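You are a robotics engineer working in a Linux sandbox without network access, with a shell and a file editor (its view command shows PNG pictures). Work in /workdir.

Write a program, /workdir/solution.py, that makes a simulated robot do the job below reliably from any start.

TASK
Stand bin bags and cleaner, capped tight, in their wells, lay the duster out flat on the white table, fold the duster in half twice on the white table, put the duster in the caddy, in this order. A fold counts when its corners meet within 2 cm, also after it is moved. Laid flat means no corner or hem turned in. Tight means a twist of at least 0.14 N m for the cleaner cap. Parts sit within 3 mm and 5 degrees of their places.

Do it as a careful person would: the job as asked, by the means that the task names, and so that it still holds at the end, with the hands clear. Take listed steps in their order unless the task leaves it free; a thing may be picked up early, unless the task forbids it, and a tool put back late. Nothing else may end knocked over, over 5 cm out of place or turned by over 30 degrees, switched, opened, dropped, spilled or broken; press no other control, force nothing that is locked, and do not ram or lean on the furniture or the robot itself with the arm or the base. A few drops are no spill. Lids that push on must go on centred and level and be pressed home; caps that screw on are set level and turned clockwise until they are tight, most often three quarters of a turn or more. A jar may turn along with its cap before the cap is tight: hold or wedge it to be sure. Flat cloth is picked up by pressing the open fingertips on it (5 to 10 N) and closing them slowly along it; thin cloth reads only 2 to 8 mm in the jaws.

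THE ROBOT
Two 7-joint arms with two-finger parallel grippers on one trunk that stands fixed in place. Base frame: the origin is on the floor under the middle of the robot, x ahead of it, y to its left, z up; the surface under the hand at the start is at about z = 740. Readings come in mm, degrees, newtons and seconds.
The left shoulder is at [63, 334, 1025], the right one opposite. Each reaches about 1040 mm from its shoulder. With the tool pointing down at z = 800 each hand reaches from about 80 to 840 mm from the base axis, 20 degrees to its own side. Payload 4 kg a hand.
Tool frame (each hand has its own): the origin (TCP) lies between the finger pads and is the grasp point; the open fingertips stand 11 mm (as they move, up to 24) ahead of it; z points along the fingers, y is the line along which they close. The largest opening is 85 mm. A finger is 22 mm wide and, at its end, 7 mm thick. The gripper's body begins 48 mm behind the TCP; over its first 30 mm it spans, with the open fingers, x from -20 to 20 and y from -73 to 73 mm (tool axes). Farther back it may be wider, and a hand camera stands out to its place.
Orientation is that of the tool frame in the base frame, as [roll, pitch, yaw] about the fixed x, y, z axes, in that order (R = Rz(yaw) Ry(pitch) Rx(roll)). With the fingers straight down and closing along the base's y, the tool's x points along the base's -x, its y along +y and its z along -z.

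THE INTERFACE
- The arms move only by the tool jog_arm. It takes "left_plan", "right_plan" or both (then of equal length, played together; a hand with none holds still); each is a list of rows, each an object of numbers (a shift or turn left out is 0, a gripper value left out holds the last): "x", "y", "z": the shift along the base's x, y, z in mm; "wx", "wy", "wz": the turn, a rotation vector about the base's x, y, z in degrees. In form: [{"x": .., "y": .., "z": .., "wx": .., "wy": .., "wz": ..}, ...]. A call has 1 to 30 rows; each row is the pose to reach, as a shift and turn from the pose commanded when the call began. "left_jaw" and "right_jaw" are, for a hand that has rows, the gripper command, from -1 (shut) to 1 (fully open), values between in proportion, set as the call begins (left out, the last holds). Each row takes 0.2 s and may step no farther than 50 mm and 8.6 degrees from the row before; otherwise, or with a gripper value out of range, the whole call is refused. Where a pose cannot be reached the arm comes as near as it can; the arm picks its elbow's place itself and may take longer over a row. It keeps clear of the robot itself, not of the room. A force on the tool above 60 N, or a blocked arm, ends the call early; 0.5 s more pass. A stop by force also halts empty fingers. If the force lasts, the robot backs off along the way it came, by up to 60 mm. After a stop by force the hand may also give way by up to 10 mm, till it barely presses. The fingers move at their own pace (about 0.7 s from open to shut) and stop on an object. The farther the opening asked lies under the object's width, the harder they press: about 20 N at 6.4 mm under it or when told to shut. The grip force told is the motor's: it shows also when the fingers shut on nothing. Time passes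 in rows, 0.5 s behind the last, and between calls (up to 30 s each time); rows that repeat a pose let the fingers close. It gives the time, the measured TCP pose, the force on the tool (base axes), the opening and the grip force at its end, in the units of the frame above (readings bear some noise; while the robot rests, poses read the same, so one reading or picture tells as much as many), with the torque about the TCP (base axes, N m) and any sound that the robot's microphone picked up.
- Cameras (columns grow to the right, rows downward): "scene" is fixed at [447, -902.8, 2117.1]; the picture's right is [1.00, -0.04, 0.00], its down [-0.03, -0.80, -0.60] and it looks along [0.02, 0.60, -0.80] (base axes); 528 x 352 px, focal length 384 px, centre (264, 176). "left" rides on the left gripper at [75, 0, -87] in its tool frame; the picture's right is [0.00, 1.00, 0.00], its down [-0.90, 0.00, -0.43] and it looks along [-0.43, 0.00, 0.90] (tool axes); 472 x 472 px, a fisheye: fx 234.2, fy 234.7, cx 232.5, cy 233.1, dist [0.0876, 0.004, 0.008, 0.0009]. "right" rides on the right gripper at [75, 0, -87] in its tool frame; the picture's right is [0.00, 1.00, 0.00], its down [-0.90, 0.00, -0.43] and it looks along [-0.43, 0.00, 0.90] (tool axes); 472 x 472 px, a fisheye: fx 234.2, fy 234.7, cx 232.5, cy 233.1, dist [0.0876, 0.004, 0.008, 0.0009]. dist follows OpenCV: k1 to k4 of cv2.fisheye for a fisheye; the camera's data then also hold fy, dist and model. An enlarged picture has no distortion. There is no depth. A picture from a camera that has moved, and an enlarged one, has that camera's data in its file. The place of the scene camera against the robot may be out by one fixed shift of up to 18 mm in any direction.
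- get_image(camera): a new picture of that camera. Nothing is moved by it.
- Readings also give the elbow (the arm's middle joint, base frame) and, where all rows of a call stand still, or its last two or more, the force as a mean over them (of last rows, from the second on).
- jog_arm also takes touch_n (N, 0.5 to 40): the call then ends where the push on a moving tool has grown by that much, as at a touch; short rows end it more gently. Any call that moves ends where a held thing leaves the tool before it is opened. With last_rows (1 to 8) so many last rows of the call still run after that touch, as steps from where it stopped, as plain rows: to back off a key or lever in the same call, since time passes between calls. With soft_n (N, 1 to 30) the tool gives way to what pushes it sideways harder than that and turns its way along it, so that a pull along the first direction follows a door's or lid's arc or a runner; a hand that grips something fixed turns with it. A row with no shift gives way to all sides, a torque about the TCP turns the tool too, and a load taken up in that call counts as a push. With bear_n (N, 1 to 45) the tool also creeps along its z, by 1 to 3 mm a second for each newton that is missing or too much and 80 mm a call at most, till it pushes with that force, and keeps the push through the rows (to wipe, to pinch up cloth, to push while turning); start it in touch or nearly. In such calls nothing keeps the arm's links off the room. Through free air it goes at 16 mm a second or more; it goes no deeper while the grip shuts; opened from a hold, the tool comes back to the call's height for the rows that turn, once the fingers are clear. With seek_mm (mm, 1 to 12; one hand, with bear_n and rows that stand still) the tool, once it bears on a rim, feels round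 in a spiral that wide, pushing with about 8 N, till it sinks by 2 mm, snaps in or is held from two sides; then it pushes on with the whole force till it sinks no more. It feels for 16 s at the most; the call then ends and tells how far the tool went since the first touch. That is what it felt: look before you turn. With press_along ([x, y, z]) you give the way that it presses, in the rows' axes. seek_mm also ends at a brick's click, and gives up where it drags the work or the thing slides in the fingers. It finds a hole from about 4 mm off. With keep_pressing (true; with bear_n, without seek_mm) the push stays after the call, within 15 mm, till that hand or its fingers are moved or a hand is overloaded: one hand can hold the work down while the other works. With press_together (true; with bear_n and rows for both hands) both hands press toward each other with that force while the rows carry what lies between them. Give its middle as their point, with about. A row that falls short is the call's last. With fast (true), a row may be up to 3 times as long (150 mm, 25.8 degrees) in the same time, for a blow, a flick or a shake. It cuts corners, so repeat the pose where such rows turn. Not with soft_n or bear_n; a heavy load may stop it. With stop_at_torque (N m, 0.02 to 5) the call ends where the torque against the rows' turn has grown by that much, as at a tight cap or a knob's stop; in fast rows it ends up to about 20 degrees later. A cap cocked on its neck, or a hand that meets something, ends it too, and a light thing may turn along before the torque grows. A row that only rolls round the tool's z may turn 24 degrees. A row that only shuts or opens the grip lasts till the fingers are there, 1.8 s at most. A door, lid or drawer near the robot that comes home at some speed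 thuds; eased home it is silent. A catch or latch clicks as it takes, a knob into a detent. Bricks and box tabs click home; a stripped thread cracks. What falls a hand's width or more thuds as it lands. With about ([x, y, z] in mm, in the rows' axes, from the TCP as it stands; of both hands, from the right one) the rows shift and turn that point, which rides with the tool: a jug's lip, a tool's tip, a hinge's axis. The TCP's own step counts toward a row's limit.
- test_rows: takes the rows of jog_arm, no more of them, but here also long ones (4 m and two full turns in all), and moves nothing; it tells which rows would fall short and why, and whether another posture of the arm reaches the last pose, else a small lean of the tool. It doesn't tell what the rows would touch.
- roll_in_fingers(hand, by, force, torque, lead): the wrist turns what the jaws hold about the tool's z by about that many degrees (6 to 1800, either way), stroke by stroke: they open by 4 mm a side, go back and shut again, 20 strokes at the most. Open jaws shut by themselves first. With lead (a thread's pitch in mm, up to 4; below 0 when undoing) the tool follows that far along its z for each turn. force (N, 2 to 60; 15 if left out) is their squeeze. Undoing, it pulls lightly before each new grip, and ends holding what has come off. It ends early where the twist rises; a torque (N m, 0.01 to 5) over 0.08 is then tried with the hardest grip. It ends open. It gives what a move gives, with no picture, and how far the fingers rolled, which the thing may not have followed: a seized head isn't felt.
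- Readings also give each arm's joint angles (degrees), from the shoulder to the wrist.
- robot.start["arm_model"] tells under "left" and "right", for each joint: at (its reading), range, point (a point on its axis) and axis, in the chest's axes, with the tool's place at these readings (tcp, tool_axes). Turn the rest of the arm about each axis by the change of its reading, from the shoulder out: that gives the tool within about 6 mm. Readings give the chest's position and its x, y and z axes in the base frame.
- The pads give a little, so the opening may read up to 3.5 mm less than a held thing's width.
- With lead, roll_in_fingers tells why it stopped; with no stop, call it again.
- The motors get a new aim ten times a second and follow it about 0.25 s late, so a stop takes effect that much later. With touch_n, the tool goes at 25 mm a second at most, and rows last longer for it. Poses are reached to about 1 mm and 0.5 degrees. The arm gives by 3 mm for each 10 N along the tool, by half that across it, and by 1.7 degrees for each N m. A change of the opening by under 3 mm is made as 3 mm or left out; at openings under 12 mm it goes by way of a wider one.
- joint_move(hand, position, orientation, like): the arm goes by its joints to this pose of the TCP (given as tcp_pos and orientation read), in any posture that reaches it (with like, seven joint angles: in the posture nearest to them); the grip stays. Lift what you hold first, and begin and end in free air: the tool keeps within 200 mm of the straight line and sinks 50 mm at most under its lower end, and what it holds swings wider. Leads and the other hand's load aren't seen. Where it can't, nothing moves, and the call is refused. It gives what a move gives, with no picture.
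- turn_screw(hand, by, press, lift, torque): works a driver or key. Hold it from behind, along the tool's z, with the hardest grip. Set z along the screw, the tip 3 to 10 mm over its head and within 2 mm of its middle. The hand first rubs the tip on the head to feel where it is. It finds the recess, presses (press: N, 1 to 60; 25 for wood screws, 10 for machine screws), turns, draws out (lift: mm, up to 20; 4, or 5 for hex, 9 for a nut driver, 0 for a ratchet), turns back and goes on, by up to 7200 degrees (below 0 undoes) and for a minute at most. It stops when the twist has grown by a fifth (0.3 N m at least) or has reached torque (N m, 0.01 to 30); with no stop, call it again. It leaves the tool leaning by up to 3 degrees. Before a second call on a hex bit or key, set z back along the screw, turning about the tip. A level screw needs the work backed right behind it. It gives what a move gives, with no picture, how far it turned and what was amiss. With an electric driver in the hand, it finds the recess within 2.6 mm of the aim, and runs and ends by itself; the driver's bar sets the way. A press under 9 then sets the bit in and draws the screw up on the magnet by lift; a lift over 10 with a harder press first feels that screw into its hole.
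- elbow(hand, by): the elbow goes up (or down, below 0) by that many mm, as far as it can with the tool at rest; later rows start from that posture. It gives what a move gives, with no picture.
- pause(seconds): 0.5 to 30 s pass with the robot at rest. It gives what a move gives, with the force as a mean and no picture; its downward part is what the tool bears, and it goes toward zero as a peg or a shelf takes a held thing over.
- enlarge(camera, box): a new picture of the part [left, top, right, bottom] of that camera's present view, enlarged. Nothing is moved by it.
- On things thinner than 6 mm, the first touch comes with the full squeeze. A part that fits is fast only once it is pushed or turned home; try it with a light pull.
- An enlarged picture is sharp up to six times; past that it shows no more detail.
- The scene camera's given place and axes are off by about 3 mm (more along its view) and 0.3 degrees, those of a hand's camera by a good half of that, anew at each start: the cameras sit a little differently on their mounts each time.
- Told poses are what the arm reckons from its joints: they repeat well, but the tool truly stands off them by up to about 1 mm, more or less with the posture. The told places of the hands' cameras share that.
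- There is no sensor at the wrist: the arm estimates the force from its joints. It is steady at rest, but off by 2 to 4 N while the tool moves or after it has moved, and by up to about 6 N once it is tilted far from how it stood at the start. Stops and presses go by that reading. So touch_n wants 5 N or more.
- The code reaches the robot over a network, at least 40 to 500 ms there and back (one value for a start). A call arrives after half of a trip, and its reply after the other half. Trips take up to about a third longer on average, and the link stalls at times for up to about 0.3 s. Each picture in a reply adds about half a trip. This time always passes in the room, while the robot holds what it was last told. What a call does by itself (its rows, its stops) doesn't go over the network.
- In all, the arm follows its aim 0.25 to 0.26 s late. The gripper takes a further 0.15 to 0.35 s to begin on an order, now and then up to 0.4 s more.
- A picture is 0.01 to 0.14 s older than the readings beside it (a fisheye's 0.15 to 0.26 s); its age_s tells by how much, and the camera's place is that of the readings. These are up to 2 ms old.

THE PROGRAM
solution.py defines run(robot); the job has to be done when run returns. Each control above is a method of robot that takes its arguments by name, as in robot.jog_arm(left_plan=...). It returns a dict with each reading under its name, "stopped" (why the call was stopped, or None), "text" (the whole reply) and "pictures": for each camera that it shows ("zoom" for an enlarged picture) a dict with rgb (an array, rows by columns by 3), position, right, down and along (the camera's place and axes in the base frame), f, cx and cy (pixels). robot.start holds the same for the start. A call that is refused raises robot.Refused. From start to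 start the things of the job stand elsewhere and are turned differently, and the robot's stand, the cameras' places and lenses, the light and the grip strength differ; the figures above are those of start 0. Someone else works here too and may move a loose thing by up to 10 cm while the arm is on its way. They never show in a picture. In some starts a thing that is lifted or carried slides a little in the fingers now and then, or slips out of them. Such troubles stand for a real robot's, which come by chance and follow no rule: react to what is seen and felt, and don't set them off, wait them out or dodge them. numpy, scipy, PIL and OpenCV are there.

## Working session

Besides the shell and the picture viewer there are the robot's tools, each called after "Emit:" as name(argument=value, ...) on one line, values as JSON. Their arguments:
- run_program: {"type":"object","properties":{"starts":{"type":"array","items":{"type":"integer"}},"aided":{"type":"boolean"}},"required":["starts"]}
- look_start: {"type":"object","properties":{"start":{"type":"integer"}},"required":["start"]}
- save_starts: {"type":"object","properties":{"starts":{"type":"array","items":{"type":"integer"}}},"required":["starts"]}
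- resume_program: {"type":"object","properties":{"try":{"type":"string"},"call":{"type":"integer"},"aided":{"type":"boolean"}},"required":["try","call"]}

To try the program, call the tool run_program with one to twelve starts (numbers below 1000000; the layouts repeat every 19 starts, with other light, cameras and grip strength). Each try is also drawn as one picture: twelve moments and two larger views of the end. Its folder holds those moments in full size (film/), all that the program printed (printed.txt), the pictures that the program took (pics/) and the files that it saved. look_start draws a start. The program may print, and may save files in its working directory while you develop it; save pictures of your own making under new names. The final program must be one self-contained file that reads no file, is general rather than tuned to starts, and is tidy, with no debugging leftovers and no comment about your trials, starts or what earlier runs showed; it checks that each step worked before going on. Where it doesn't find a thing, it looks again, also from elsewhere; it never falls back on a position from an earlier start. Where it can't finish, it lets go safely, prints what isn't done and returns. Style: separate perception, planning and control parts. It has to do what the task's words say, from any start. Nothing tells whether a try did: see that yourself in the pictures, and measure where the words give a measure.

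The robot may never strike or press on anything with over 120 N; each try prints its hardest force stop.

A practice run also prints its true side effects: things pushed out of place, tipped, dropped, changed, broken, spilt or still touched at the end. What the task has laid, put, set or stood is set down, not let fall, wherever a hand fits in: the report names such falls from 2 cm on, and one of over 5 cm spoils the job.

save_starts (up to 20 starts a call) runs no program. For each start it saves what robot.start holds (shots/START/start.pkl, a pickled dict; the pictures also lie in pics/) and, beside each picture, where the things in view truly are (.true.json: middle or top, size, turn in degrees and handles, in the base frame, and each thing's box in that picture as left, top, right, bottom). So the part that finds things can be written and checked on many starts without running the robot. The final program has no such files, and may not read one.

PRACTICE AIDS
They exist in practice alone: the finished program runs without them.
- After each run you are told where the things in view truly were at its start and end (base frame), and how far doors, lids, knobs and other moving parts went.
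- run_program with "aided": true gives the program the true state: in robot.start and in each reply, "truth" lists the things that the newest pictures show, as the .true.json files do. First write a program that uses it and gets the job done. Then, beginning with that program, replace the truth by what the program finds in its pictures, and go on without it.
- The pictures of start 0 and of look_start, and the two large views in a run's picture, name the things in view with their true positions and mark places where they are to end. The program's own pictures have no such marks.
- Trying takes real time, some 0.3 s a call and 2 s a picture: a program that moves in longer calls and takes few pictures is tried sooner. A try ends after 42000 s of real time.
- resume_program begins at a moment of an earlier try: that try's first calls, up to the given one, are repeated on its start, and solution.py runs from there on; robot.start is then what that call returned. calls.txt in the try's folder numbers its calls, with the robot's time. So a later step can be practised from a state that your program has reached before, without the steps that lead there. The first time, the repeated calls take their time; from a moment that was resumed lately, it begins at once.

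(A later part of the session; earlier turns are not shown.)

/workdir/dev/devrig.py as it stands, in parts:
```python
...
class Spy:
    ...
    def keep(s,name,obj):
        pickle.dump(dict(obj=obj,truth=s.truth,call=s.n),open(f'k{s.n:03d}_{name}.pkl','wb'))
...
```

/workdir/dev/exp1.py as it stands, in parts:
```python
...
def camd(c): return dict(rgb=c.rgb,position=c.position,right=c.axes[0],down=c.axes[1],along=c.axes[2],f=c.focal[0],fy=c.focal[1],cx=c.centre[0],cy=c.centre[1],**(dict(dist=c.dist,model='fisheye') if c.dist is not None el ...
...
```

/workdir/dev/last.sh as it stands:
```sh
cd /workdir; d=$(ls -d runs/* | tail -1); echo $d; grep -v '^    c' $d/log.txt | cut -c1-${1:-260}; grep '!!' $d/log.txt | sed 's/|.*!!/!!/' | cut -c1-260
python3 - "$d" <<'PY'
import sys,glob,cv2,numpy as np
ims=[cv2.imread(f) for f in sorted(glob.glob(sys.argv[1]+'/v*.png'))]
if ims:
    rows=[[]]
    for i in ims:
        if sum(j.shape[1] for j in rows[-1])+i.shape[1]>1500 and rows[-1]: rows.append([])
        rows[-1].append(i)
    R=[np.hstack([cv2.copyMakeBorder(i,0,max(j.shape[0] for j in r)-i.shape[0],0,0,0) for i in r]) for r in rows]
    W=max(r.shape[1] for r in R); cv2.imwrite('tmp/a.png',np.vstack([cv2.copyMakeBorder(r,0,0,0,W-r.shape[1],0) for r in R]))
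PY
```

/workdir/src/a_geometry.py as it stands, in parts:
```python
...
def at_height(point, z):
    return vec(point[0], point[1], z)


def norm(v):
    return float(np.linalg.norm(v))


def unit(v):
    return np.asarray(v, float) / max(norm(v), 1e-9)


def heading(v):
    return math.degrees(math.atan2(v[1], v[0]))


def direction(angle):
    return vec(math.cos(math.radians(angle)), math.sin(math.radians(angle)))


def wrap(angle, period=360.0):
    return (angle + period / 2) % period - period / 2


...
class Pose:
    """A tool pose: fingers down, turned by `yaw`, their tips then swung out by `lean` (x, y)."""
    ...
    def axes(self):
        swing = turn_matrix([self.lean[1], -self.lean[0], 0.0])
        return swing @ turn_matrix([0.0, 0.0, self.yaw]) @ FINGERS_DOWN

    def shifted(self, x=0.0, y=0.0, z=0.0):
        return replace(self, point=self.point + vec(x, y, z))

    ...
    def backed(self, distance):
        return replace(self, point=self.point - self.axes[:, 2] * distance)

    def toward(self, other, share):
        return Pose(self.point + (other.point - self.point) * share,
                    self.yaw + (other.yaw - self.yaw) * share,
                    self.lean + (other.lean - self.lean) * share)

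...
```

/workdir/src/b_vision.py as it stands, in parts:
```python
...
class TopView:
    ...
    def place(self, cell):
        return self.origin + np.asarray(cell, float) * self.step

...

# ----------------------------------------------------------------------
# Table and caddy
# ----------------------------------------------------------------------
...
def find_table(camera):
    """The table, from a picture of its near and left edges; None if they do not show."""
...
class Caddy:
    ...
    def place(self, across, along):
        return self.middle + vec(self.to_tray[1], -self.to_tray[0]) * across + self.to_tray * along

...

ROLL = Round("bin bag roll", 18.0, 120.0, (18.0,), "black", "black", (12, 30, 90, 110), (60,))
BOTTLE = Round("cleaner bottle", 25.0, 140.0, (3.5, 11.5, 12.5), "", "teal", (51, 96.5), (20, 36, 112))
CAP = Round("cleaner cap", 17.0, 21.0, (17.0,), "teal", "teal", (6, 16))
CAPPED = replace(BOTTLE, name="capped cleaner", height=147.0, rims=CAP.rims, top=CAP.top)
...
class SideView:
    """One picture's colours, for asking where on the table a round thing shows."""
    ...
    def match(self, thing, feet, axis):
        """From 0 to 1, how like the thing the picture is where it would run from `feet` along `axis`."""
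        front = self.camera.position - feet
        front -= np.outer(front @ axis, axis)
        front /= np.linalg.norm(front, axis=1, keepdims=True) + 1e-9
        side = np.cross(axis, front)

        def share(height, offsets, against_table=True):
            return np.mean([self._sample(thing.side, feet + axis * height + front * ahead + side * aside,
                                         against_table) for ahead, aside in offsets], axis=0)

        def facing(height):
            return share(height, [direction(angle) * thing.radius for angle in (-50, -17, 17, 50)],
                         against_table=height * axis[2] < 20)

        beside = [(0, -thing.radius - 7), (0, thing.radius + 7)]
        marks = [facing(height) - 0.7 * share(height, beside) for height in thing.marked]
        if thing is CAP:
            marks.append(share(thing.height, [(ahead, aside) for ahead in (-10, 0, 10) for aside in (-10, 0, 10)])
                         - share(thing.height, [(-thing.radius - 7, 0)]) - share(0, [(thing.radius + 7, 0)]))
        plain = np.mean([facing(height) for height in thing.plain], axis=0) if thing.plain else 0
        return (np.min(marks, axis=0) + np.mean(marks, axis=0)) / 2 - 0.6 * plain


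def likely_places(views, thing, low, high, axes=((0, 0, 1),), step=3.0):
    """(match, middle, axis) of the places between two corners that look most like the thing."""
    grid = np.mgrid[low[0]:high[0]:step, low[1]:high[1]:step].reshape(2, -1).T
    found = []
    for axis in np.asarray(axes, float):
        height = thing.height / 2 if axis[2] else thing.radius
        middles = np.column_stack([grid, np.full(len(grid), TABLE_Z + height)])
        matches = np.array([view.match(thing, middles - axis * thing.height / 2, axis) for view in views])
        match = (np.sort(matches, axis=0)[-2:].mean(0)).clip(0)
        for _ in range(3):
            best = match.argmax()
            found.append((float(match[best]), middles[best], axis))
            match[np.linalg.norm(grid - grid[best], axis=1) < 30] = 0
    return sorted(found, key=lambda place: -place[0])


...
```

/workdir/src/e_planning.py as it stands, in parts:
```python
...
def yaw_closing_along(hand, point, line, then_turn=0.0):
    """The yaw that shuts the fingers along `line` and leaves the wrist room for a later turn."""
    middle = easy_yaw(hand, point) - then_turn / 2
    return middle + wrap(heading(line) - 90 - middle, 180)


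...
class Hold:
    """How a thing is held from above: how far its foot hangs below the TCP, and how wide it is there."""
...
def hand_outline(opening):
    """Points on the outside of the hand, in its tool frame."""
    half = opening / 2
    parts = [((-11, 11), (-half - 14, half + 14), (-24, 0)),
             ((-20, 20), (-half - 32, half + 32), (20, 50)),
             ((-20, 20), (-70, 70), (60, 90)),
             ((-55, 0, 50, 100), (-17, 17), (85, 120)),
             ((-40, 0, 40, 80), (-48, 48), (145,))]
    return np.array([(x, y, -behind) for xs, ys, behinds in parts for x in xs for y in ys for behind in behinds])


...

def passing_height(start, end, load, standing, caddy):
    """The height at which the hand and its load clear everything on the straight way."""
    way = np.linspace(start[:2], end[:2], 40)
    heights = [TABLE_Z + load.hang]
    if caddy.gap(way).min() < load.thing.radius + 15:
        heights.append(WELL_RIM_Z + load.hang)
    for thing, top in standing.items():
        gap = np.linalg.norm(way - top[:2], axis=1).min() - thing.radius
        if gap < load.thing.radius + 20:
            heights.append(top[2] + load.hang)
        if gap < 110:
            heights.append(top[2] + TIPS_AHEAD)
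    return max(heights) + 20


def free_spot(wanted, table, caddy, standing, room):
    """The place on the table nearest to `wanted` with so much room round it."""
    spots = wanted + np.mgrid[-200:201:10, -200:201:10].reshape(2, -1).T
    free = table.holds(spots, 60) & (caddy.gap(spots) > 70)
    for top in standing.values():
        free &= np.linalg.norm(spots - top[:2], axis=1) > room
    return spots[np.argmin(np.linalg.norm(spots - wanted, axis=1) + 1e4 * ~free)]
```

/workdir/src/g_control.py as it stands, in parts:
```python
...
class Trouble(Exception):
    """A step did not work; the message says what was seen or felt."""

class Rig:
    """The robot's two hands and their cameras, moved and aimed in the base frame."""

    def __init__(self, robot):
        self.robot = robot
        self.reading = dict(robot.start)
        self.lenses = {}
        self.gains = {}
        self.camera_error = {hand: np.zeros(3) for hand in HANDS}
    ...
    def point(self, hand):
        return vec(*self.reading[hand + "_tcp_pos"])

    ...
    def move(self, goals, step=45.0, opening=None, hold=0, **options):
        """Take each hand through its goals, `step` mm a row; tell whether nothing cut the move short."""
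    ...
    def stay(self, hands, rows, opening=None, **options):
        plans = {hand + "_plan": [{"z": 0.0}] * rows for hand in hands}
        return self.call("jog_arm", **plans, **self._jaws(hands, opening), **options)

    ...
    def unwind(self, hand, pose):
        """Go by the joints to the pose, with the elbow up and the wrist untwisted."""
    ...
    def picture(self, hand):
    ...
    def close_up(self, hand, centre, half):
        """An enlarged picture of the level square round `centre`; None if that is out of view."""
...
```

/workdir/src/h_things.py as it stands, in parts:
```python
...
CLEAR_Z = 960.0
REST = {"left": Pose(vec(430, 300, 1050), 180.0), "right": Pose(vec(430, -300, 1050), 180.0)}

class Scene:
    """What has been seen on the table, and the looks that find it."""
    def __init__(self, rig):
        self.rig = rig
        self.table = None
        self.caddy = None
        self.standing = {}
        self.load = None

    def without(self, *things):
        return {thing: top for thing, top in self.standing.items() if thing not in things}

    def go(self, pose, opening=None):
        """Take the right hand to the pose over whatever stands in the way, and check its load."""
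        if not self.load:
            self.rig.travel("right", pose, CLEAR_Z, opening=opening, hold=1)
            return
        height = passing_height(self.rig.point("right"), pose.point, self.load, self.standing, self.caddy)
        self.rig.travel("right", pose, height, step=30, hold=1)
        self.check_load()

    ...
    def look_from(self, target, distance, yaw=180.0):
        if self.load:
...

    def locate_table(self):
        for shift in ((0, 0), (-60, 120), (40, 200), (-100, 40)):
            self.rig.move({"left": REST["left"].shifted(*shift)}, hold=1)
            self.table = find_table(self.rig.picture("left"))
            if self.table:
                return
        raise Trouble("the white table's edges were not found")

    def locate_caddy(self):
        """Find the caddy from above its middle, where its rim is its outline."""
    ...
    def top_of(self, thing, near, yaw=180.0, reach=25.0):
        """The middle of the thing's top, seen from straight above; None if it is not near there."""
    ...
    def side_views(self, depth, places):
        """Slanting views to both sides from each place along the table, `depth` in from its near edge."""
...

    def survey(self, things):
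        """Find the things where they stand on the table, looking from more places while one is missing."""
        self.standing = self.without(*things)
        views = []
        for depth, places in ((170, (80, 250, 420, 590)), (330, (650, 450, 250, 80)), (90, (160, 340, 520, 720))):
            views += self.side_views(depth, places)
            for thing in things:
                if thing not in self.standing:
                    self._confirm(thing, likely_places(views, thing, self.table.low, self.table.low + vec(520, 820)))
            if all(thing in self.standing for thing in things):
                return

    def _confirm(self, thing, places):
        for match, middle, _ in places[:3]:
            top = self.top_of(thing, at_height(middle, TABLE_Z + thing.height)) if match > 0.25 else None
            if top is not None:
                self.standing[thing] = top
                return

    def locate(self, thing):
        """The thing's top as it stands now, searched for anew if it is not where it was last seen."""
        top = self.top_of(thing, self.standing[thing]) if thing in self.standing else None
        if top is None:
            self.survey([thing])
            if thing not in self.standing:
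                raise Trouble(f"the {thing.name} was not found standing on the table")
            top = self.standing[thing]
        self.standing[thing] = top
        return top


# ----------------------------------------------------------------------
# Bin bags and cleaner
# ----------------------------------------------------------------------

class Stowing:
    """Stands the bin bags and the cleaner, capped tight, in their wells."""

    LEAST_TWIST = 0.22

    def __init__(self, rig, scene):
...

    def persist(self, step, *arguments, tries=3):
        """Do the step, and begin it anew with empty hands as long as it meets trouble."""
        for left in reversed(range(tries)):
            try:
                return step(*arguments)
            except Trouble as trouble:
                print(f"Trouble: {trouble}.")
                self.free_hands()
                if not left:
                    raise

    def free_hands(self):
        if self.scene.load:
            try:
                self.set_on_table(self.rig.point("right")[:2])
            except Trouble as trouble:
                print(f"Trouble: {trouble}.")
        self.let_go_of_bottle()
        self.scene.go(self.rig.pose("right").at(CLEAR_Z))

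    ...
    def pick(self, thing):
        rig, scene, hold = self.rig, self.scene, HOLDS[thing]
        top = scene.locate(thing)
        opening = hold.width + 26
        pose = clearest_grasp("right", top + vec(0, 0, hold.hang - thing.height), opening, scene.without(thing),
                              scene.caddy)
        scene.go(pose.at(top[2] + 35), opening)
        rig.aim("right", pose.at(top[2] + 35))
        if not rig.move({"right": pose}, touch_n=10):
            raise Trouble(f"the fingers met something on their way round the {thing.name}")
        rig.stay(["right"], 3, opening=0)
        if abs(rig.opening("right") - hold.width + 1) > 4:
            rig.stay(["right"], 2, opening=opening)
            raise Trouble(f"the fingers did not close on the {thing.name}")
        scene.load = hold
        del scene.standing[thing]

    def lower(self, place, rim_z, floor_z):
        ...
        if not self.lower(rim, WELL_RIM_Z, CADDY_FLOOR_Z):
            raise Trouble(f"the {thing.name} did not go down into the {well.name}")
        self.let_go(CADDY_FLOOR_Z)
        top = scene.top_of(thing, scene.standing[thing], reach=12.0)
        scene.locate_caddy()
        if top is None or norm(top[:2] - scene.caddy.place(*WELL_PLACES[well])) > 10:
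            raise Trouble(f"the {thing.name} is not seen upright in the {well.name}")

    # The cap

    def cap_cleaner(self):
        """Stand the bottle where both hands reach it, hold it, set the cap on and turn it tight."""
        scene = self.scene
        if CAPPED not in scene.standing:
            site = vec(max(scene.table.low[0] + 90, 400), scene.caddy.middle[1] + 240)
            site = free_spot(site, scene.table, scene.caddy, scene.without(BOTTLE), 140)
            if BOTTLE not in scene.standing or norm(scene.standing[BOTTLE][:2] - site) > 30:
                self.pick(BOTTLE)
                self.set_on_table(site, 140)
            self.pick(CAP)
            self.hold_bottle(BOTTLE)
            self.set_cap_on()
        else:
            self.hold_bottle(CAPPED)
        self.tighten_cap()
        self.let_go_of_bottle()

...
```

View /workdir/tmp/a.png

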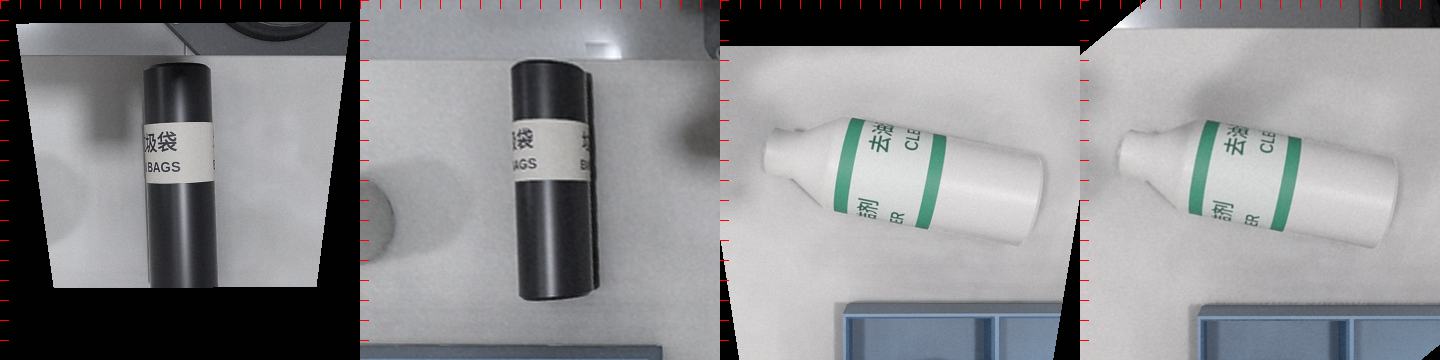

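```bash
cd /workdir; python3 - <<'E'
p='src/b_vision.py'; s=open(p).read()
s=s.replace('"black", "black", (12, 30, 90, 110), (60,))','"black", "black", (8, 30, 53, 97, 113), (66, 84))')
s=s.replace('''"teal", "teal", (6, 16))''','''"teal", "teal", (4, 17))''')
s=s.replace('''        if thing is CAP:
            marks.append(share(thing.height, [(ahead, aside) for ahead in (-10, 0, 10) for aside in (-10, 0, 10)])
                         - share(thing.height, [(-thing.radius - 7, 0)]) - share(0, [(thing.radius + 7, 0)]))
        plain = np.mean([facing(height) for height in thing.plain], axis=0) if thing.plain else 0
''','''        plain = np.mean([facing(height) for height in thing.plain or (-6, thing.height + 6)], axis=0)
        if thing is CAP and axis[2]:
            marks.append(share(thing.height, [(ahead, aside) for ahead in (-10, 0, 10) for aside in (-10, 0, 10)]))
            plain = share(thing.height, [(-thing.radius - 7, 0)]) + share(0, [(thing.radius + 7, 0)])
''')
s=s.replace('''def likely_places(views, thing, low, high, axes=((0, 0, 1),), step=3.0):''','''def level_axes(angles):
    return [np.append(direction(angle), 0) for angle in angles]


def likely_places(views, thing, low, high, axes=((0, 0, 1),), step=3.0):''')
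open(p,'w').write(s)

p='src/h_things.py'; s=open(p).read()
s=s.replace('''        self.standing = {}
        self.load = None
''','''        self.standing = {}
        self.lying = {}
        self.load = None
''')
old=s[s.index("    def survey(self"):s.index("# ----------------------------------------------------------------------\n# Bin bags")]
new='''    def survey(self, things):
        """Find the things, standing or lying, looking from more places while one is missing."""
        self.standing = self.without(*things)
        self.lying = {}
        area = self.table.low, self.table.low + vec(520, 820)
        views = []
        for depth, places in ((170, (80, 250, 420, 590)), (330, (650, 450, 250, 80)), (90, (160, 340, 520, 720))):
            views += self.side_views(depth, places)
            things = [thing for thing in things if not self._stands(thing, likely_places(views, thing, *area))
                      and not self._lies(thing, likely_places(views[-8:], thing, *area,
                                                              level_axes(range(0, 360, 15)), step=6.0))]
            if not things:
                return
        raise Lost(f"the {things[0].name} was not found on the table")

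    def _stands(self, thing, places):
        for match, middle, _ in places[:3]:
            top = self.top_of(thing, at_height(middle, TABLE_Z + thing.height)) if match > 0.3 else None
            if top is not None:
                self.standing[thing] = top
                return True
        return False

    def _lies(self, thing, places):
        return any(match > 0.25 and self.sees_lying(thing, middle) for match, middle, _ in places[:3])

    def sees_lying(self, thing, near):
        """Whether the thing, seen from straight above, lies on its side near there."""
        for _ in range(3):
            self.look_from(near, 260)
            views = [SideView(self.rig.close_up("right", near, 120), self.table)]
            _, middle, axis = likely_places(views, thing, near - 50, near + 50, level_axes(range(0, 360, 10)))[0]
            places = likely_places(views, thing, middle - 8, middle + 8,
                                   level_axes(heading(axis) + np.arange(-24, 25, 2)), step=1.0)
            places = [place for place in places if place[0] > max(places[0][0] - 0.04, 0.5)]
            if not places:
                return False
            middle, axis = (np.mean([place[part] for place in places], axis=0) for part in (1, 2))
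            if norm(middle - near) < 20:
                self.lying[thing] = middle, unit(axis)
                return True
            near = middle
        return False

    def locate(self, thing):
        """The thing's top as it stands now, searched for anew if it has moved; None if it lies on its side."""
        top = self.top_of(thing, self.standing[thing]) if thing in self.standing else None
        if top is not None:
            self.standing[thing] = top
        elif not (thing in self.lying and self.sees_lying(thing, self.lying[thing][0])):
            self.survey([thing])
        return self.standing.get(thing)


'''
s=s.replace(old,new)
old=s[s.index("    def persist(self"):s.index("    def free_hands")]
new='''    def persist(self, step, *arguments, tries=5):
        """Do the step, and begin it anew with empty hands as long as it meets trouble."""
        for left in reversed(range(tries)):
            try:
                return step(*arguments)
            except Trouble as trouble:
                print(f"Trouble: {trouble}.")
                self.free_hands()
                if not left or isinstance(trouble, Lost):
                    raise

'''
s=s.replace(old,new)
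s=s.replace('''        top = scene.locate(thing)
        opening = hold.width + 26''','''        top = self.upright_top(thing)
        opening = hold.width + 26''')
s=s.replace('''        rig.stay(["right"], 3, opening=0)
        if abs(rig.opening("right") - hold.width + 1) > 4:
            rig.stay(["right"], 2, opening=opening)
            raise Trouble(f"the fingers did not close on the {thing.name}")
        scene.load = hold
        del scene.standing[thing]
''','''        if not self.closes_on(hold.width):
            raise Trouble(f"the fingers did not close on the {thing.name}")
        scene.load = hold
        del scene.standing[thing]

    def closes_on(self, width):
        """Shut the right hand; if it holds nothing that wide, open it again and say so."""
        self.rig.stay(["right"], 3, opening=0)
        if abs(self.rig.opening("right") - width + 1) < 4:
            return True
        self.rig.stay(["right"], 2, opening=width + 24)
        return False
''')
s=s.replace('''    # The cap

''','''    # Things that have slipped and fallen over

    def upright_top(self, thing):
        """The thing's top, once it stands the right way up."""
        scene = self.scene
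        for _ in range(5):
            top = scene.locate(thing)
            if top is None:
                self.stand_up(thing)
            elif thing is CAP and shows_hollow(self.rig.close_up("right", top, 25), top):
                self.turn_cap_over(top)
            else:
                return top
        raise Trouble(f"the {thing.name} could not be stood up")

    def work_site(self, *things):
        """A free spot beside the caddy that both hands reach."""
        scene = self.scene
        wanted = vec(max(scene.table.low[0] + 90, 400), scene.caddy.middle[1] + 240)
        return free_spot(wanted, scene.table, scene.caddy, scene.without(*things), 140)

    def stand_up(self, thing):
        rig, scene = self.rig, self.scene
        site = self.work_site(thing) + vec(20, 60)
        self.shift_fallen(thing, *scene.lying.pop(thing), site)
        if not scene.sees_lying(thing, at_height(site, TABLE_Z + thing.radius)):
            raise Trouble(f"the {thing.name} is not where it was laid")
        middle, axis = scene.lying.pop(thing)
        if thing.side == BOTTLE.side and thing is not CAP:
            label = middle + axis * (np.mean(thing.marked) - thing.height / 2)
            self.straddle(at_height(label - axis * 52, TABLE_Z + 27), axis, 2 * thing.radius)
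            if self.closes_on(2 * thing.radius):
                rig.stay(["right"], 2, opening=2 * thing.radius + 24)
            else:
                middle, axis = 2 * label - middle, -axis
        grip_height = min(92.0, 0.76 * thing.height)
        self.tip(thing, middle + axis * (grip_height - thing.height / 2), axis, grip_height)
        scene.standing[thing] = at_height(middle + axis * (grip_height - thing.height / 2), TABLE_Z + thing.height)

    def turn_cap_over(self, top):
        site = self.work_site(CAP) + vec(20, 60)
        del self.scene.standing[CAP]
        self.shift_fallen(CAP, top, vec(0, 1, 0), site)
        self.tip(CAP, at_height(site, top[2] - 5), vec(0, -1, 0), CAP.radius)
        self.tip(CAP, at_height(site, TABLE_Z + CAP.radius), vec(0, -1, 0), CAP.height - 5)
        self.scene.standing[CAP] = at_height(site, top[2])

    def straddle(self, point, axis, width, then_turn=0.0):
        """Bring the open fingers down on both sides of something that runs along `axis`."""
        pose = Pose(point, yaw_closing_along("right", point, vec(-axis[1], axis[0]), then_turn))
        self.scene.go(pose.shifted(z=60), width + 24)
        self.rig.move({"right": pose}, touch_n=12)

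    def shift_fallen(self, thing, middle, axis, site):
        """Lay the thing along y on the site, where the hand can lean over it from either end."""
        rig, scene = self.rig, self.scene
        turn, width = wrap(90 - heading(axis), 180), 2 * thing.radius
        for aside in (0, 16, -16):
            self.straddle(at_height(middle + vec(-axis[1], axis[0], 0) * aside, TABLE_Z + 27), axis, width, turn)
            if self.closes_on(width):
                break
        else:
            raise Trouble(f"the fingers did not close on the fallen {thing.name}")
        scene.load = Hold(replace(thing, radius=thing.height / 2 + 10), 31, width)
        scene.go(Pose(at_height(site, TABLE_Z + 50), rig.pose("right").yaw + turn))
        scene.load = None
        self.put_down(TABLE_Z + 24, width)

    def tip(self, thing, point, axis, rest_height):
        """Turn the thing a quarter, so that the end toward `axis` comes up and `point` rests that high."""
        rig, width = self.rig, 2 * thing.radius
        yaw = yaw_closing_along("right", point, vec(-axis[1], axis[0]))
        before = Pose(point, yaw, -45 * axis[:2]).backed(12)
        after = Pose(at_height(point, TABLE_Z + rest_height + 25), yaw, 45 * axis[:2]).backed(12)
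        self.scene.go(before.backed(55), width + 24)
        rig.move({"right": before}, touch_n=12)
        if not self.closes_on(width):
            raise Trouble(f"the fingers did not close on the fallen {thing.name}")
        rig.move({"right": [before.at(after.point[2]), after]}, step=25, hold=1)
        self.put_down(after.point[2] - 28, width)

    def put_down(self, lowest, width):
        rig = self.rig
        rig.move({"right": rig.pose("right").at(lowest)}, touch_n=6, step=3)
        rig.stay(["right"], 2, opening=width + 24)
        clear = rig.pose("right").backed(55)
        rig.move({"right": [clear, clear.at(CLEAR_Z)]}, step=[15, 45])

    # The cap

''')
s=s.replace('''            site = vec(max(scene.table.low[0] + 90, 400), scene.caddy.middle[1] + 240)
            site = free_spot(site, scene.table, scene.caddy, scene.without(BOTTLE), 140)
''','''            site = self.work_site(BOTTLE)
''')
open(p,'w').write(s)
p='src/g_control.py'; s=open(p).read()
s=s.replace('''class Rig:''','''class Lost(Trouble):
    """A thing shows in none of the looks for it."""


class Rig:''')
open(p,'w').write(s)
E
cat >> src/b_vision.py <<'E'


def shows_hollow(camera, top):
    """Whether the cap, seen from straight above, shows its inside."""
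    return False
E
cat > tmp/trials.py <<'E'
S.print=spy.say
for h in ('right','left'): rig.unwind(h,REST[h])
sc=Scene(rig); sc.locate_table(); sc.locate_caddy()
st=Stowing(rig,sc); thing=ROLL if spy.no==18 else BOTTLE
if spy.no==20: sc.standing[ROLL]=vec(465,-482,864)
sc.survey([t for t in (ROLL,BOTTLE,CAP) if t not in sc.standing]); spy.say(sc.standing.values(),sc.lying.values())
show=lambda n:[spy.say(n,(t['name'],t['centre'],t['tilt'])) for t in spy.truth if 'tilt' in t and t['name'] in (thing.name,)]
spy.say(st.upright_top(thing)); show('up')
thing=CAP; top=sc.locate(CAP); ims.append(np.clip(rig.close_up('right',top,25).rgb[...,::-1]*1.3,0,255).astype(np.uint8))
st.turn_cap_over(top); spy.say(sc.top_of(CAP,sc.standing[CAP])); top=sc.locate(CAP); show('flipped'); c=rig.close_up('right',top,25); spy.keep('hollow',(camd(c),top)); ims.append(np.clip(c.rgb[...,::-1]*1.3,0,255).astype(np.uint8))
E
cat > dev/tools.md <<'E'
E
rm dev/tools.md
```

```text
(no output)
```

Emit:
resume_program(try="031_start18", call=39, aided=true)

```text
start 18: the program ran to its end; ended at 183 s after 62 calls; force stops 0; side effects: none; picture: runs/033_start18/film.png
truly, at the start (base frame, mm): cleaner bottle middle [392.0, -294.0, 810.0], turned 120.0 degrees; bin bag roll middle [402.0, -70.0, 800.0], turned -179.0 degrees; cleaner cap middle [363.0, -468.0, 750.0], turned -158.0 degrees; duster middle [605.0, 329.0, 758.0], its own corners [[485.0, 289.0, 763.0], [594.0, 242.0, 748.0], [757.0, 299.0, 753.0], [633.0, 481.0, 743.0]], 39% lying open; white table top [590.0, 40.0, 740.0], turned -90.0 degrees; caddy top [570.0, -230.0, 744.0], turned -90.0 degrees; caddy middle [570.0, -270.0, 762.0], turned -90.0 degrees
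truly, at the end (base frame, mm): cleaner bottle middle [392.0, -294.0, 810.0], turned 120.0 degrees; bin bag roll middle [410.0, 5.0, 800.0], turned -114.0 degrees; cleaner cap middle [456.0, -488.0, 750.0], turned -160.0 degrees; duster middle [605.0, 329.0, 758.0], its own corners [[485.0, 289.0, 763.0], [594.0, 242.0, 748.0], [757.0, 299.0, 753.0], [633.0, 481.0, 743.0]], 39% lying open; white table top [590.0, 40.0, 740.0], turned -90.0 degrees; caddy top [570.0, -230.0, 744.0], turned -90.0 degrees; caddy middle [570.0, -270.0, 762.0], turned -90.0 degrees; rag middle [520.0, -729.0, 752.0], its own corners [[475.0, -664.0, 743.0], [470.0, -676.0, 749.0], [448.0, -681.0, 743.0], [462.0, -669.0, 758.0]], 31% lying open; order thirteen bag middle [710.0, -700.0, 868.0], turned -87.0 degrees
```

```bash
cd /workdir; sh dev/last.sh 230
```

```text
runs/033_start18
[4 t=71 r=10] find_table Table(low=array([ 298., -558.]), high=array([878., 642.]))
[7 t=74 r=15] fit_caddy Caddy(middle=array([ 569.5, -270. ]), to_tray=array([6.123234e-17, 1.000000e+00]))
[19 t=83 r=32] likely_places ('bin bag roll', [(0.26, [-39.0, 185.0]), (0.24, [-18.0, 11.0]), (0.19, [-45.0, -10.0])])
[19 t=83 r=39] likely_places ('bin bag roll', [(0.49, [0.0, -1.0]), (0.35, [6.0, 5.0]), (0.28, [60.0, -1.0])])
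[21 t=93 r=50] likely_places ('bin bag roll', [(0.8, [-5.0, 0.0]), (0.53, [4.0, 0.0]), (0.4, [4.0, -6.0])])
[21 t=93 r=50] likely_places ('bin bag roll', [(0.85, [-5.0, 0.0]), (0.83, [-4.0, 1.0]), (0.82, [2.0, -2.0])])
[21 t=93 r=50] likely_places ('cleaner bottle', [(0.84, [-1.0, 0.0]), (0.41, [-22.0, -159.0]), (0.35, [-28.0, -192.0])])
[23 t=96 r=55] find_rims ('cleaner bottle', [-0.3, 0.5], 0.9)
[23 t=96 r=56] likely_places ('cleaner cap', [(0.96, [-2.0, -3.0]), (0.23, [4.0, 102.0]), (0.22, [19.0, 198.0])])
[25 t=100 r=61] find_rims ('cleaner cap', [-0.0, 1.4], 0.97)
[25 t=100 r=61] dict_values([array([ 391.69880296, -293.53758783,  880.        ]), array([ 362.96598214, -466.6246204 ,  761.        ])]) dict_values([(array([ 367.66666667, -173.33333333,  758.        ]), array([-0.99756405, -0.0
[27 t=102 r=66] likely_places ('bin bag roll', [(0.74, [2.0, 1.0]), (0.55, [2.0, -2.0]), (0.43, [5.0, -8.0])])
[27 t=102 r=66] likely_places ('bin bag roll', [(0.85, [3.0, 1.0]), (0.83, [3.0, -1.0]), (0.83, [6.0, -1.0])])
[36 t=125 r=105] likely_places ('bin bag roll', [(0.55, [1.0, -5.0]), (0.28, [1.0, 4.0]), (0.23, [-35.0, 37.0])])
[36 t=125 r=105] likely_places ('bin bag roll', [(0.57, [-1.0, -4.0]), (0.57, [-1.0, -3.0]), (0.55, [-1.0, -3.0])])
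[45 t=148 r=142] find_rims ('bin bag roll', [-0.0, 0.8], 0.98)
[47 t=150 r=145] find_rims ('bin bag roll', [-0.3, 0.5], 0.97)
[47 t=150 r=145] [409.66430339   5.51377887 860.        ]
[47 t=150 r=145] up ('bin bag roll', [410.0, 5.0, 800.0], 0)
[49 t=153 r=152] find_rims ('cleaner cap', [0.3, 1.1], 0.98)
[62 t=183 r=199] Traceback (most recent call last):
  File "/workdir/dev/exp5.py", line 17, in run
    exec(open('/workdir/tmp/trials.py').read(),{**globals(),**locals()})
    ~~~~^^^^^^^^^^^^^^^^^^^^^^^^^^^^^^^^^^^^^^^^^^^^^^^^^^^^^^^^^^^^^^^^
  File "<string>", line 10, in <module>
  File "/workdir/src/h_things.py", line 314, in turn_cap_over
    self.shift_fallen(CAP, top, vec(0, 1, 0), site)
    ~~~~~~~~~~~~~~~~~^^^^^^^^^^^^^^^^^^^^^^^^^^^^^^
  File "/workdir/src/h_things.py", line 334, in shift_fallen
    raise Trouble(f"the fingers did not close on the fallen {thing.name}")
sol.Trouble: the fingers did not close on the fallen cleaner cap

    c32 t=117.6 jog_arm touch_n=6 !! stopped in row 9 (right hand): the force on the tool changed by as much as was asked; the commanded pose now lies on the row's line, as far along as the tool got # 
    c40 t=139.1 jog_arm  !! right hand out of reach, approached as far as the arm can: row 16 (row 16: the arm would meet the other arm; short by 1.0 mm and 8.0 degrees) # 
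    c41 t=141.9 jog_arm touch_n=6 !! stopped in row 9 (right hand): the force on the tool changed by as much as was asked; the commanded pose now lies on the row's line, as far along as the tool got # 
    c43 t=144.0 jog_arm  !! right hand out of reach, approached as far as the arm can: row 1 (row 1: the arm would meet the other arm; short by 13.0 mm and 0.0 degrees) # 
```

```bash
cd /workdir; grep -E '^    c(2[8-9]|3[0-4]|3[7-9]|4[0-3]|5[0-4]) ' runs/033_start18/log.txt | cut -c1-170; cat runs/033_start18/printed.txt | tail -3; ls runs/033_start18
```

```text
    c28 t=105.1 jog_arm right_jaw=0.41 |r n=7 p=[374.1,-174.6,827.3] f=[-0.7,-0.1,0.5] tz=0.04 o=60.4 g=0.1 j=[16,27,-13,122,10,32,-33] # 
    c29 t=108.1 jog_arm touch_n=12 |r n=2 p=[373.6,-174.0,766.6] f=[0.7,-0.4,1.5] tz=0.11 o=60.4 g=0.0 j=[20,35,-8,125,13,21,-35] # 
    c30 t=109.8 jog_arm right_jaw=-1.0 |r n=3 p=[373.8,-173.9,767.0] f=[-0.2,-0.7,1.6] tz=0.09 o=36.4 g=22.5 j=[20,35,-8,124,13,21,-36] # 
    c31 t=115.0 jog_arm  |r n=23 p=[419.9,30.8,789.6] f=[-1.1,0.2,-0.3] tz=-0.06 o=35.6 g=22.8 j=[27,49,-31,91,30,49,20] # 
    c32 t=117.6 jog_arm touch_n=6 |r n=9 p=[419.8,30.9,768.1] f=[0.0,0.7,1.7] tz=0.17 o=35.6 g=23.1 j=[28,51,-29,92,32,46,20] !! stopped in row 9 (right hand): the force 
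    c33 t=119.0 jog_arm right_jaw=0.41 |r n=2 p=[419.8,30.6,768.0] f=[-0.1,0.0,1.5] tz=0.13 o=60.4 g=0.1 j=[28,51,-29,92,32,46,20] # 
    c34 t=121.3 jog_arm  |r n=8 p=[419.9,30.3,960.6] f=[-1.0,-0.5,0.9] tz=-0.18 o=60.4 g=0.1 j=[24,36,-36,79,22,72,28] # 
    c37 t=130.4 jog_arm right_jaw=0.41 |r n=19 p=[408.3,-53.9,805.2] f=[-1.1,-1.0,0.0] tz=0.08 o=60.4 g=0.0 j=[-27,61,-55,124,15,5,69] # 
    c38 t=133.2 jog_arm touch_n=12 |r n=2 p=[409.6,-16.0,767.0] f=[-0.3,-2.6,1.1] tz=0.27 o=60.4 g=0.0 j=[-18,65,-50,122,15,-2,68] # 
    c39 t=135.3 jog_arm right_jaw=-1.0 |r n=3 p=[409.6,-16.1,767.1] f=[-0.2,-3.0,1.8] tz=0.26 o=36.0 g=22.7 j=[-19,65,-50,122,15,-2,68] # 
    c40 t=139.1 jog_arm  |r n=17 p=[409.8,-0.2,864.5] f=[0.6,0.5,0.7] tz=0.09 o=36.0 g=22.6 j=[50,57,-13,61,28,97,23] !! right hand out of reach, approached as far as the
    c41 t=141.9 jog_arm touch_n=6 |r n=10 p=[409.7,0.4,845.9] f=[-1.0,-0.1,2.3] tz=0.1 o=36.0 g=22.1 j=[47,60,-19,62,32,97,20] !! stopped in row 9 (right hand): the force
    c42 t=143.3 jog_arm right_jaw=0.41 |r n=2 p=[409.7,0.4,845.9] f=[-0.9,-0.1,2.1] tz=0.07 o=60.0 g=0.1 j=[47,60,-19,62,32,97,20] # 
    c43 t=144.0 jog_arm  |r n=6 p=[409.8,0.3,846.9] f=[-0.6,0.6,3.1] tz=-0.01 o=60.0 g=0.0 j=[47,59,-19,62,32,97,20] !! right hand out of reach, approached as far as the 
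    c51 t=157.9 jog_arm right_jaw=0.36 |r n=19 p=[363.1,-467.0,827.0] f=[-0.1,-1.1,0.4] tz=0.1 o=58.0 g=0.1 j=[-4,26,27,126,-21,33,-43] # 
    c52 t=160.9 jog_arm touch_n=12 |r n=2 p=[363.9,-466.6,766.9] f=[-0.8,0.2,1.0] tz=0.22 o=58.0 g=0.0 j=[-11,34,18,128,-29,21,-36] # 
    c53 t=163.0 jog_arm right_jaw=-1.0 |r n=3 p=[363.9,-466.6,767.0] f=[-0.3,0.9,1.2] tz=0.23 o=0.0 g=18.7 j=[-11,34,18,128,-30,21,-36] # 
    c54 t=164.8 jog_arm right_jaw=0.36 |r n=2 p=[363.9,-466.6,767.0] f=[-0.4,0.9,1.3] tz=0.24 o=57.6 g=0.0 j=[-11,34,18,128,-30,21,-36] # 
calls.txt
film
film.png
log.txt
pics
printed.txt
solution.py
v062_own.png
```

View /workdir/runs/033_start18/film.png

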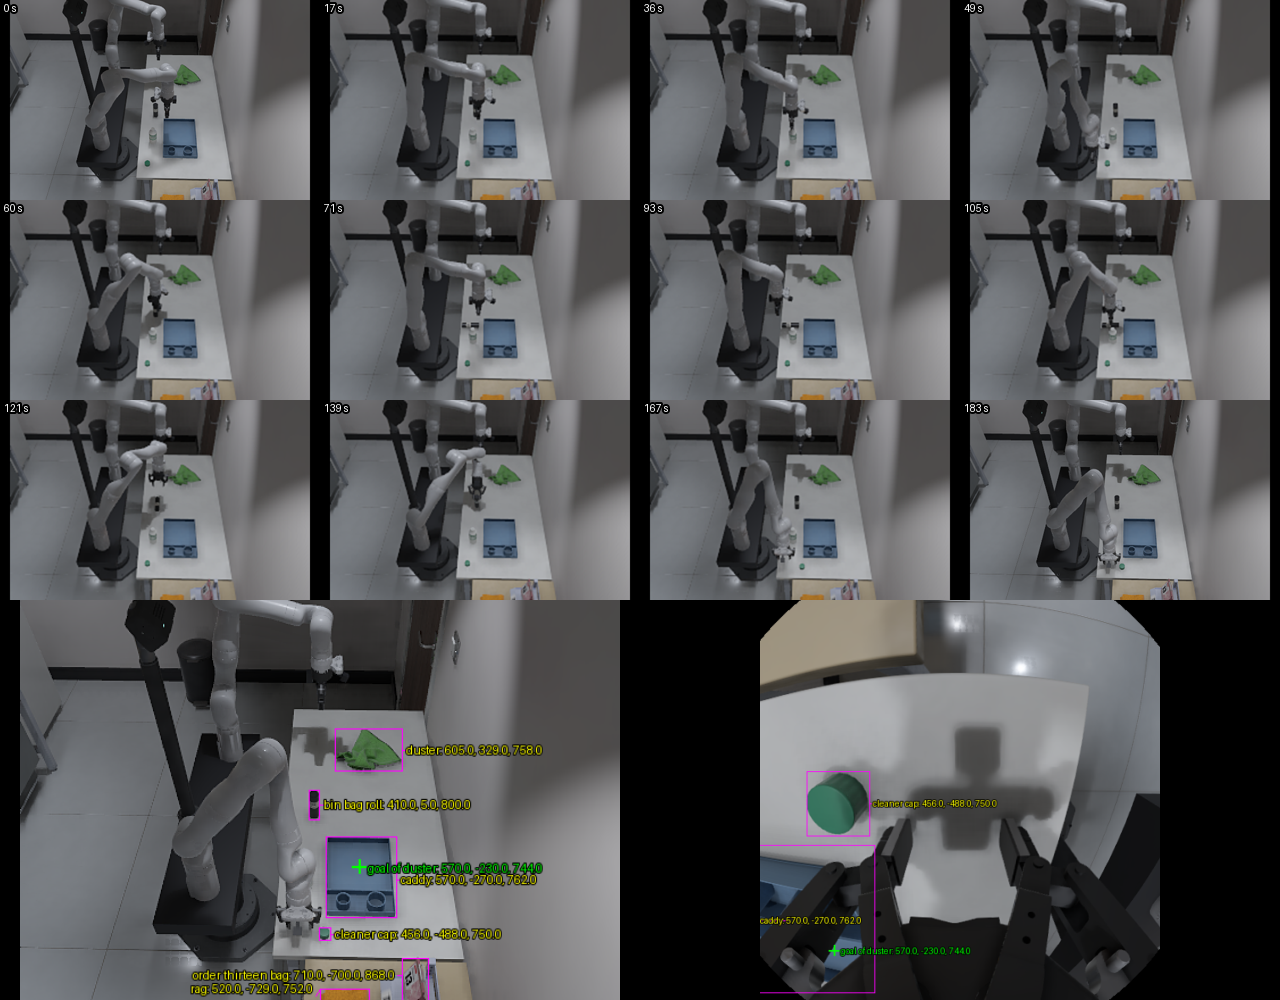

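```bash
cd /workdir; python3 - <<'E'
p='src/h_things.py'; s=open(p).read()
s=s.replace('REST = {"left": Pose(vec(430, 300, 1050), 180.0), "right": Pose(vec(430, -300, 1050), 180.0)}','REST = {"left": Pose(vec(400, 540, 1050), 200.0), "right": Pose(vec(430, -400, 1050), 180.0)}')
s=s.replace('''        for shift in ((0, 0), (-60, 120), (40, 200), (-100, 40)):
            self.rig.move({"left": REST["left"].shifted(*shift)}, hold=1)
            self.table = find_table(self.rig.picture("left"))
            if self.table:
                return''','''        for place in ((430, 300), (370, 420), (470, 500), (330, 340)):
            self.rig.move({"left": Pose(vec(*place, 1050), 180.0)}, hold=1)
            self.table = find_table(self.rig.picture("left"))
            if self.table:
                self.rig.move({"left": REST["left"]})
                return''')
open(p,'w').write(s)
E
```

```text
(no output)
```

Emit:
resume_program(try="032_start20", call=70, aided=true)

```text
start 20: the program ran to its end; ended at 173 s after 40 calls; force stops 0; side effects: none; picture: runs/034_start20/film.png
truly, at the start (base frame, mm): cleaner bottle middle [336.0, -506.0, 810.0], turned 162.0 degrees; bin bag roll middle [316.0, -121.0, 800.0], turned 118.0 degrees; cleaner cap middle [328.0, -226.0, 750.0], turned -66.0 degrees; duster middle [457.0, 269.0, 761.0], its own corners [[342.0, 227.0, 769.0], [453.0, 182.0, 748.0], [472.0, 230.0, 788.0], [485.0, 421.0, 743.0]], 31% lying open; white table top [540.0, -60.0, 740.0], turned -90.0 degrees; caddy top [520.0, -330.0, 744.0], turned -90.0 degrees; caddy middle [520.0, -370.0, 762.0], turned -90.0 degrees
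truly, at the end (base frame, mm): cleaner bottle middle [340.0, -459.0, 765.0], turned 170.0 degrees; bin bag roll middle [465.0, -482.0, 804.0], turned -17.0 degrees; cleaner cap middle [328.0, -226.0, 750.0], turned -66.0 degrees; duster middle [457.0, 269.0, 761.0], its own corners [[342.0, 227.0, 769.0], [453.0, 182.0, 748.0], [472.0, 230.0, 788.0], [485.0, 421.0, 743.0]], 31% lying open; white table top [540.0, -60.0, 740.0], turned -90.0 degrees; caddy top [520.0, -330.0, 744.0], turned -90.0 degrees; caddy middle [520.0, -370.0, 762.0], turned -90.0 degrees
```

```bash
cd /workdir; sh dev/last.sh 200
```

```text
runs/034_start20
[4 t=117 r=14] find_table Table(low=array([ 250., -658.]), high=array([830., 542.]))
[8 t=123 r=22] fit_caddy Caddy(middle=array([ 516.25, -374.5 ]), to_tray=array([6.123234e-17, 1.000000e+00]))
[20 t=132 r=39] likely_places ('cleaner bottle', [(0.39, [-16.0, 267.0]), (0.3, [11.0, -9.0]), (0.22, [-16.0, 237.0])])
[22 t=135 r=44] find_rims ('cleaner bottle', [-14.5, 264.7], 0.36)
[24 t=138 r=48] find_rims ('cleaner bottle', [-12.7, 263.6], 0.36)
[26 t=140 r=51] find_rims ('cleaner bottle', [-14.8, 266.7], 0.38)
[28 t=142 r=55] find_rims ('cleaner bottle', [-12.7, 264.7], 0.38)
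[28 t=142 r=62] likely_places ('cleaner bottle', [(0.78, [-4.0, 0.0]), (0.78, [-10.0, -12.0]), (0.58, [-4.0, -12.0])])
[30 t=152 r=75] likely_places ('cleaner bottle', [(1.0, [-6.0, -8.0]), (1.0, [-6.0, -2.0]), (0.95, [-3.0, -2.0])])
[30 t=152 r=75] likely_places ('cleaner bottle', [(1.0, [-5.0, -10.0]), (1.0, [-6.0, -9.0]), (1.0, [-8.0, -10.0])])
[30 t=152 r=76] likely_places ('cleaner cap', [(0.99, [-6.0, 3.0]), (0.22, [-27.0, -21.0]), (0.2, [-18.0, -309.0])])
[32 t=156 r=83] find_rims ('cleaner cap', [-2.0, -0.9], 0.95)
[34 t=159 r=87] find_rims ('cleaner cap', [-2.7, -0.5], 0.96)
[34 t=159 r=87] dict_values([array([ 465., -482.,  864.]), array([ 325.30005008, -226.49338953,  761.        ])]) dict_values([(array([ 332.        , -499.66666667,  765.        ]), array([0.17364818,
[36 t=162 r=91] likely_places ('cleaner bottle', [(1.0, [-8.0, -9.0]), (1.0, [-5.0, -3.0]), (0.94, [-5.0, -9.0])])
[36 t=162 r=91] likely_places ('cleaner bottle', [(1.0, [-6.0, -9.0]), (1.0, [-7.0, -9.0]), (1.0, [-8.0, -10.0])])
[40 t=173 r=109] Traceback (most recent call last):
  File "/workdir/dev/exp5.py", line 17, in run
    exec(open('/workdir/tmp/trials.py').read(),{**globals(),**locals()})
    ~~~~^^^^^^^^^^^^^^^^^^^^^^^^^^^^^^^^^^^^^^^^^^^^^^^^^^^^^^^^^^^^^^^^
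  File "<string>", line 8, in <module>
  File "/workdir/src/h_things.py", line 281, in upright_top
    self.stand_up(thing)
    ~~~~~~~~~~~~~^^^^^^^
  File "/workdir/src/h_things.py", line 297, in stand_up
    self.shift_fallen(thing, *scene.lying.pop(thing), site)
    ~~~~~~~~~~~~~~~~~^^^^^^^^^^^^^^^^^^^^^^^^^^^^^^^^^^^^^^
  File "/workdir/src/h_things.py", line 337, in shift_fallen
    scene.go(Pose(at_height(site, TABLE_Z + 50), rig.pose("right").yaw + turn))
    ~~~~~~~~^^^^^^^^^^^^^^^^^^^^^^^^^^^^^^^^^^^^^^^^^^^^^^^^^^^^^^^^^^^^^^^^^^^
  File "/workdir/src/h_things.py", line 32, in go
    self.check_load()
    ~~~~~~~~~~~~~~~^^
  File "/workdir/src/h_things.py", line 37, in check_load
    raise Trouble(f"the {thing.name} is not between the fingers")
sol.Trouble: the cleaner bottle is not between the fingers

    c40 t=173.3 jog_arm  !! heard: thud | stopped in row 9 (right hand): the held thing left the tool; the commanded pose is now the measured one # 
```

View /workdir/tmp/a.png

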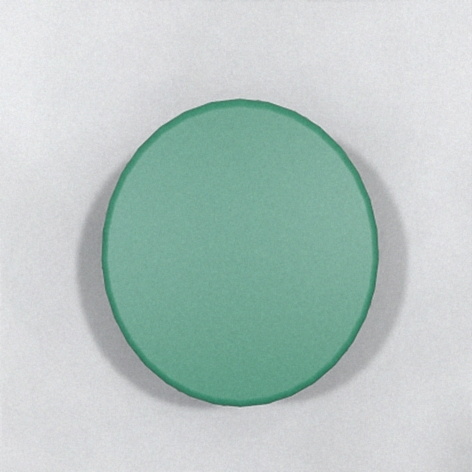

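```bash
cd /workdir; grep -E '^    c(3[7-9]|4[0-3]) ' runs/034_start20/log.txt | cut -c1-170; tail -8 runs/034_start20/calls.txt | cut -c1-200; cat runs/034_start20/printed.txt | tail -3
```

```text
    c37 t=166.4 jog_arm right_jaw=0.74 |r n=18 p=[330.6,-499.5,826.9] f=[-0.8,-0.5,-1.4] tz=0.02 o=73.9 g=0.0 j=[-21,23,14,128,-10,30,-60] # 
    c38 t=169.3 jog_arm touch_n=12 |r n=2 p=[332.0,-498.5,767.1] f=[0.6,0.6,-0.1] tz=-0.01 o=73.9 g=0.1 j=[-26,33,8,130,-15,18,-55] # 
    c39 t=171.1 jog_arm right_jaw=-1.0 |r n=3 p=[331.6,-498.1,767.2] f=[0.4,1.2,-0.4] tz=-0.07 o=47.3 g=41.7 j=[-26,33,8,130,-15,17,-55] # 
    c40 t=173.3 jog_arm  |r n=26 p=[353.1,-401.9,908.4] f=[-0.1,0.0,-1.0] tz=-0.02 o=0.7 g=1.9 j=[-3,10,12,124,-3,45,-82] !! heard: thud | stopped in row 9 (right hand): 
103 158.7 s jog_arm
104 158.8 s enlarge
105 161.8 s jog_arm
106 161.9 s enlarge
107 166.4 s jog_arm
108 169.3 s jog_arm
109 171.1 s jog_arm
110 173.3 s jog_arm
```

```bash
cd /workdir; python3 - <<'E'
p='src/e_planning.py'; s=open(p).read()
old=s[s.index("def passing_height"):s.index("def free_spot")]
new='''def passing_height(start, end, load, standing, caddy):
    """The height at which the hand and its load clear everything on the straight way between two poses."""
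    foot = [np.append(direction(angle) * load.thing.radius * share, load.hang)
            for angle in range(0, 360, 30) for share in (0.5, 1)]
    outline = np.vstack([hand_outline(load.width), foot])
    poses = [start.toward(end, share).at(0) for share in np.linspace(0, 1, 40)]
    parts = np.vstack([pose.point + outline @ pose.axes.T for pose in poses])
    under = np.where(caddy.gap(parts) < 15, WELL_RIM_Z, TABLE_Z)
    for thing, top in standing.items():
        near = np.linalg.norm(parts[:, :2] - top[:2], axis=1) < thing.radius + 25
        under[near] = np.maximum(under[near], top[2])
    return float((under - parts[:, 2]).max()) + 20


'''
s=s.replace(old,new)
s=s.replace('''    parts = [((-11, 11), (-half - 14, half + 14), (-24, 0)),
             ((-20, 20), (-half - 32, half + 32), (20, 50)),
             ((-20, 20), (-70, 70), (60, 90)),
             ((-55, 0, 50, 100), (-17, 17), (85, 120)),
             ((-40, 0, 40, 80), (-48, 48), (145,))]''','''    parts = [((-11, 11), (-half - 14, half + 14), (-24, 0)),
             ((-20, 20), (-half - 32, half + 32), (20, 50)),
             ((-20, 20), (-70, -35, 35, 70), (60, 90)),
             ((-55, 0, 50, 100), (-17, 17), (85, 120)),
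             ((-40, 0, 40, 80), (-48, 0, 48), (145,))]''')
open(p,'w').write(s)
p='src/h_things.py'; s=open(p).read()
s=s.replace('passing_height(self.rig.point("right"), pose.point, self.load','passing_height(self.rig.pose("right"), pose, self.load')
open(p,'w').write(s)
E
cat > tmp/trials.py <<'E'
S.print=spy.say
for h in ('right','left'): rig.unwind(h,REST[h])
sc=Scene(rig); sc.locate_table(); sc.locate_caddy()
st=Stowing(rig,sc); thing=ROLL if spy.no==18 else BOTTLE
if spy.no==20: sc.standing[ROLL]=vec(465,-482,864)
sc.survey([t for t in (ROLL,BOTTLE,CAP) if t not in sc.standing])
show=lambda n:[spy.say(n,(t['name'],t['centre'],t['tilt'])) for t in spy.truth if 'tilt' in t and t['name'] in (thing.name,)]
spy.say(st.persist(st.upright_top,thing)); show('up')
thing=CAP; top=sc.locate(CAP); ims.append(np.clip(rig.close_up('right',top,25).rgb[...,::-1]*1.3,0,255).astype(np.uint8))
st.turn_cap_over(top); spy.say(sc.top_of(CAP,sc.standing[CAP])); show('flipped'); c=rig.close_up('right',sc.standing[CAP],25); spy.keep('hollow',(camd(c),top)); ims.append(np.clip(c.rgb[...,::-1]*1.3,0,255).astype(np.uint8))
E
```

```text
(no output)
```

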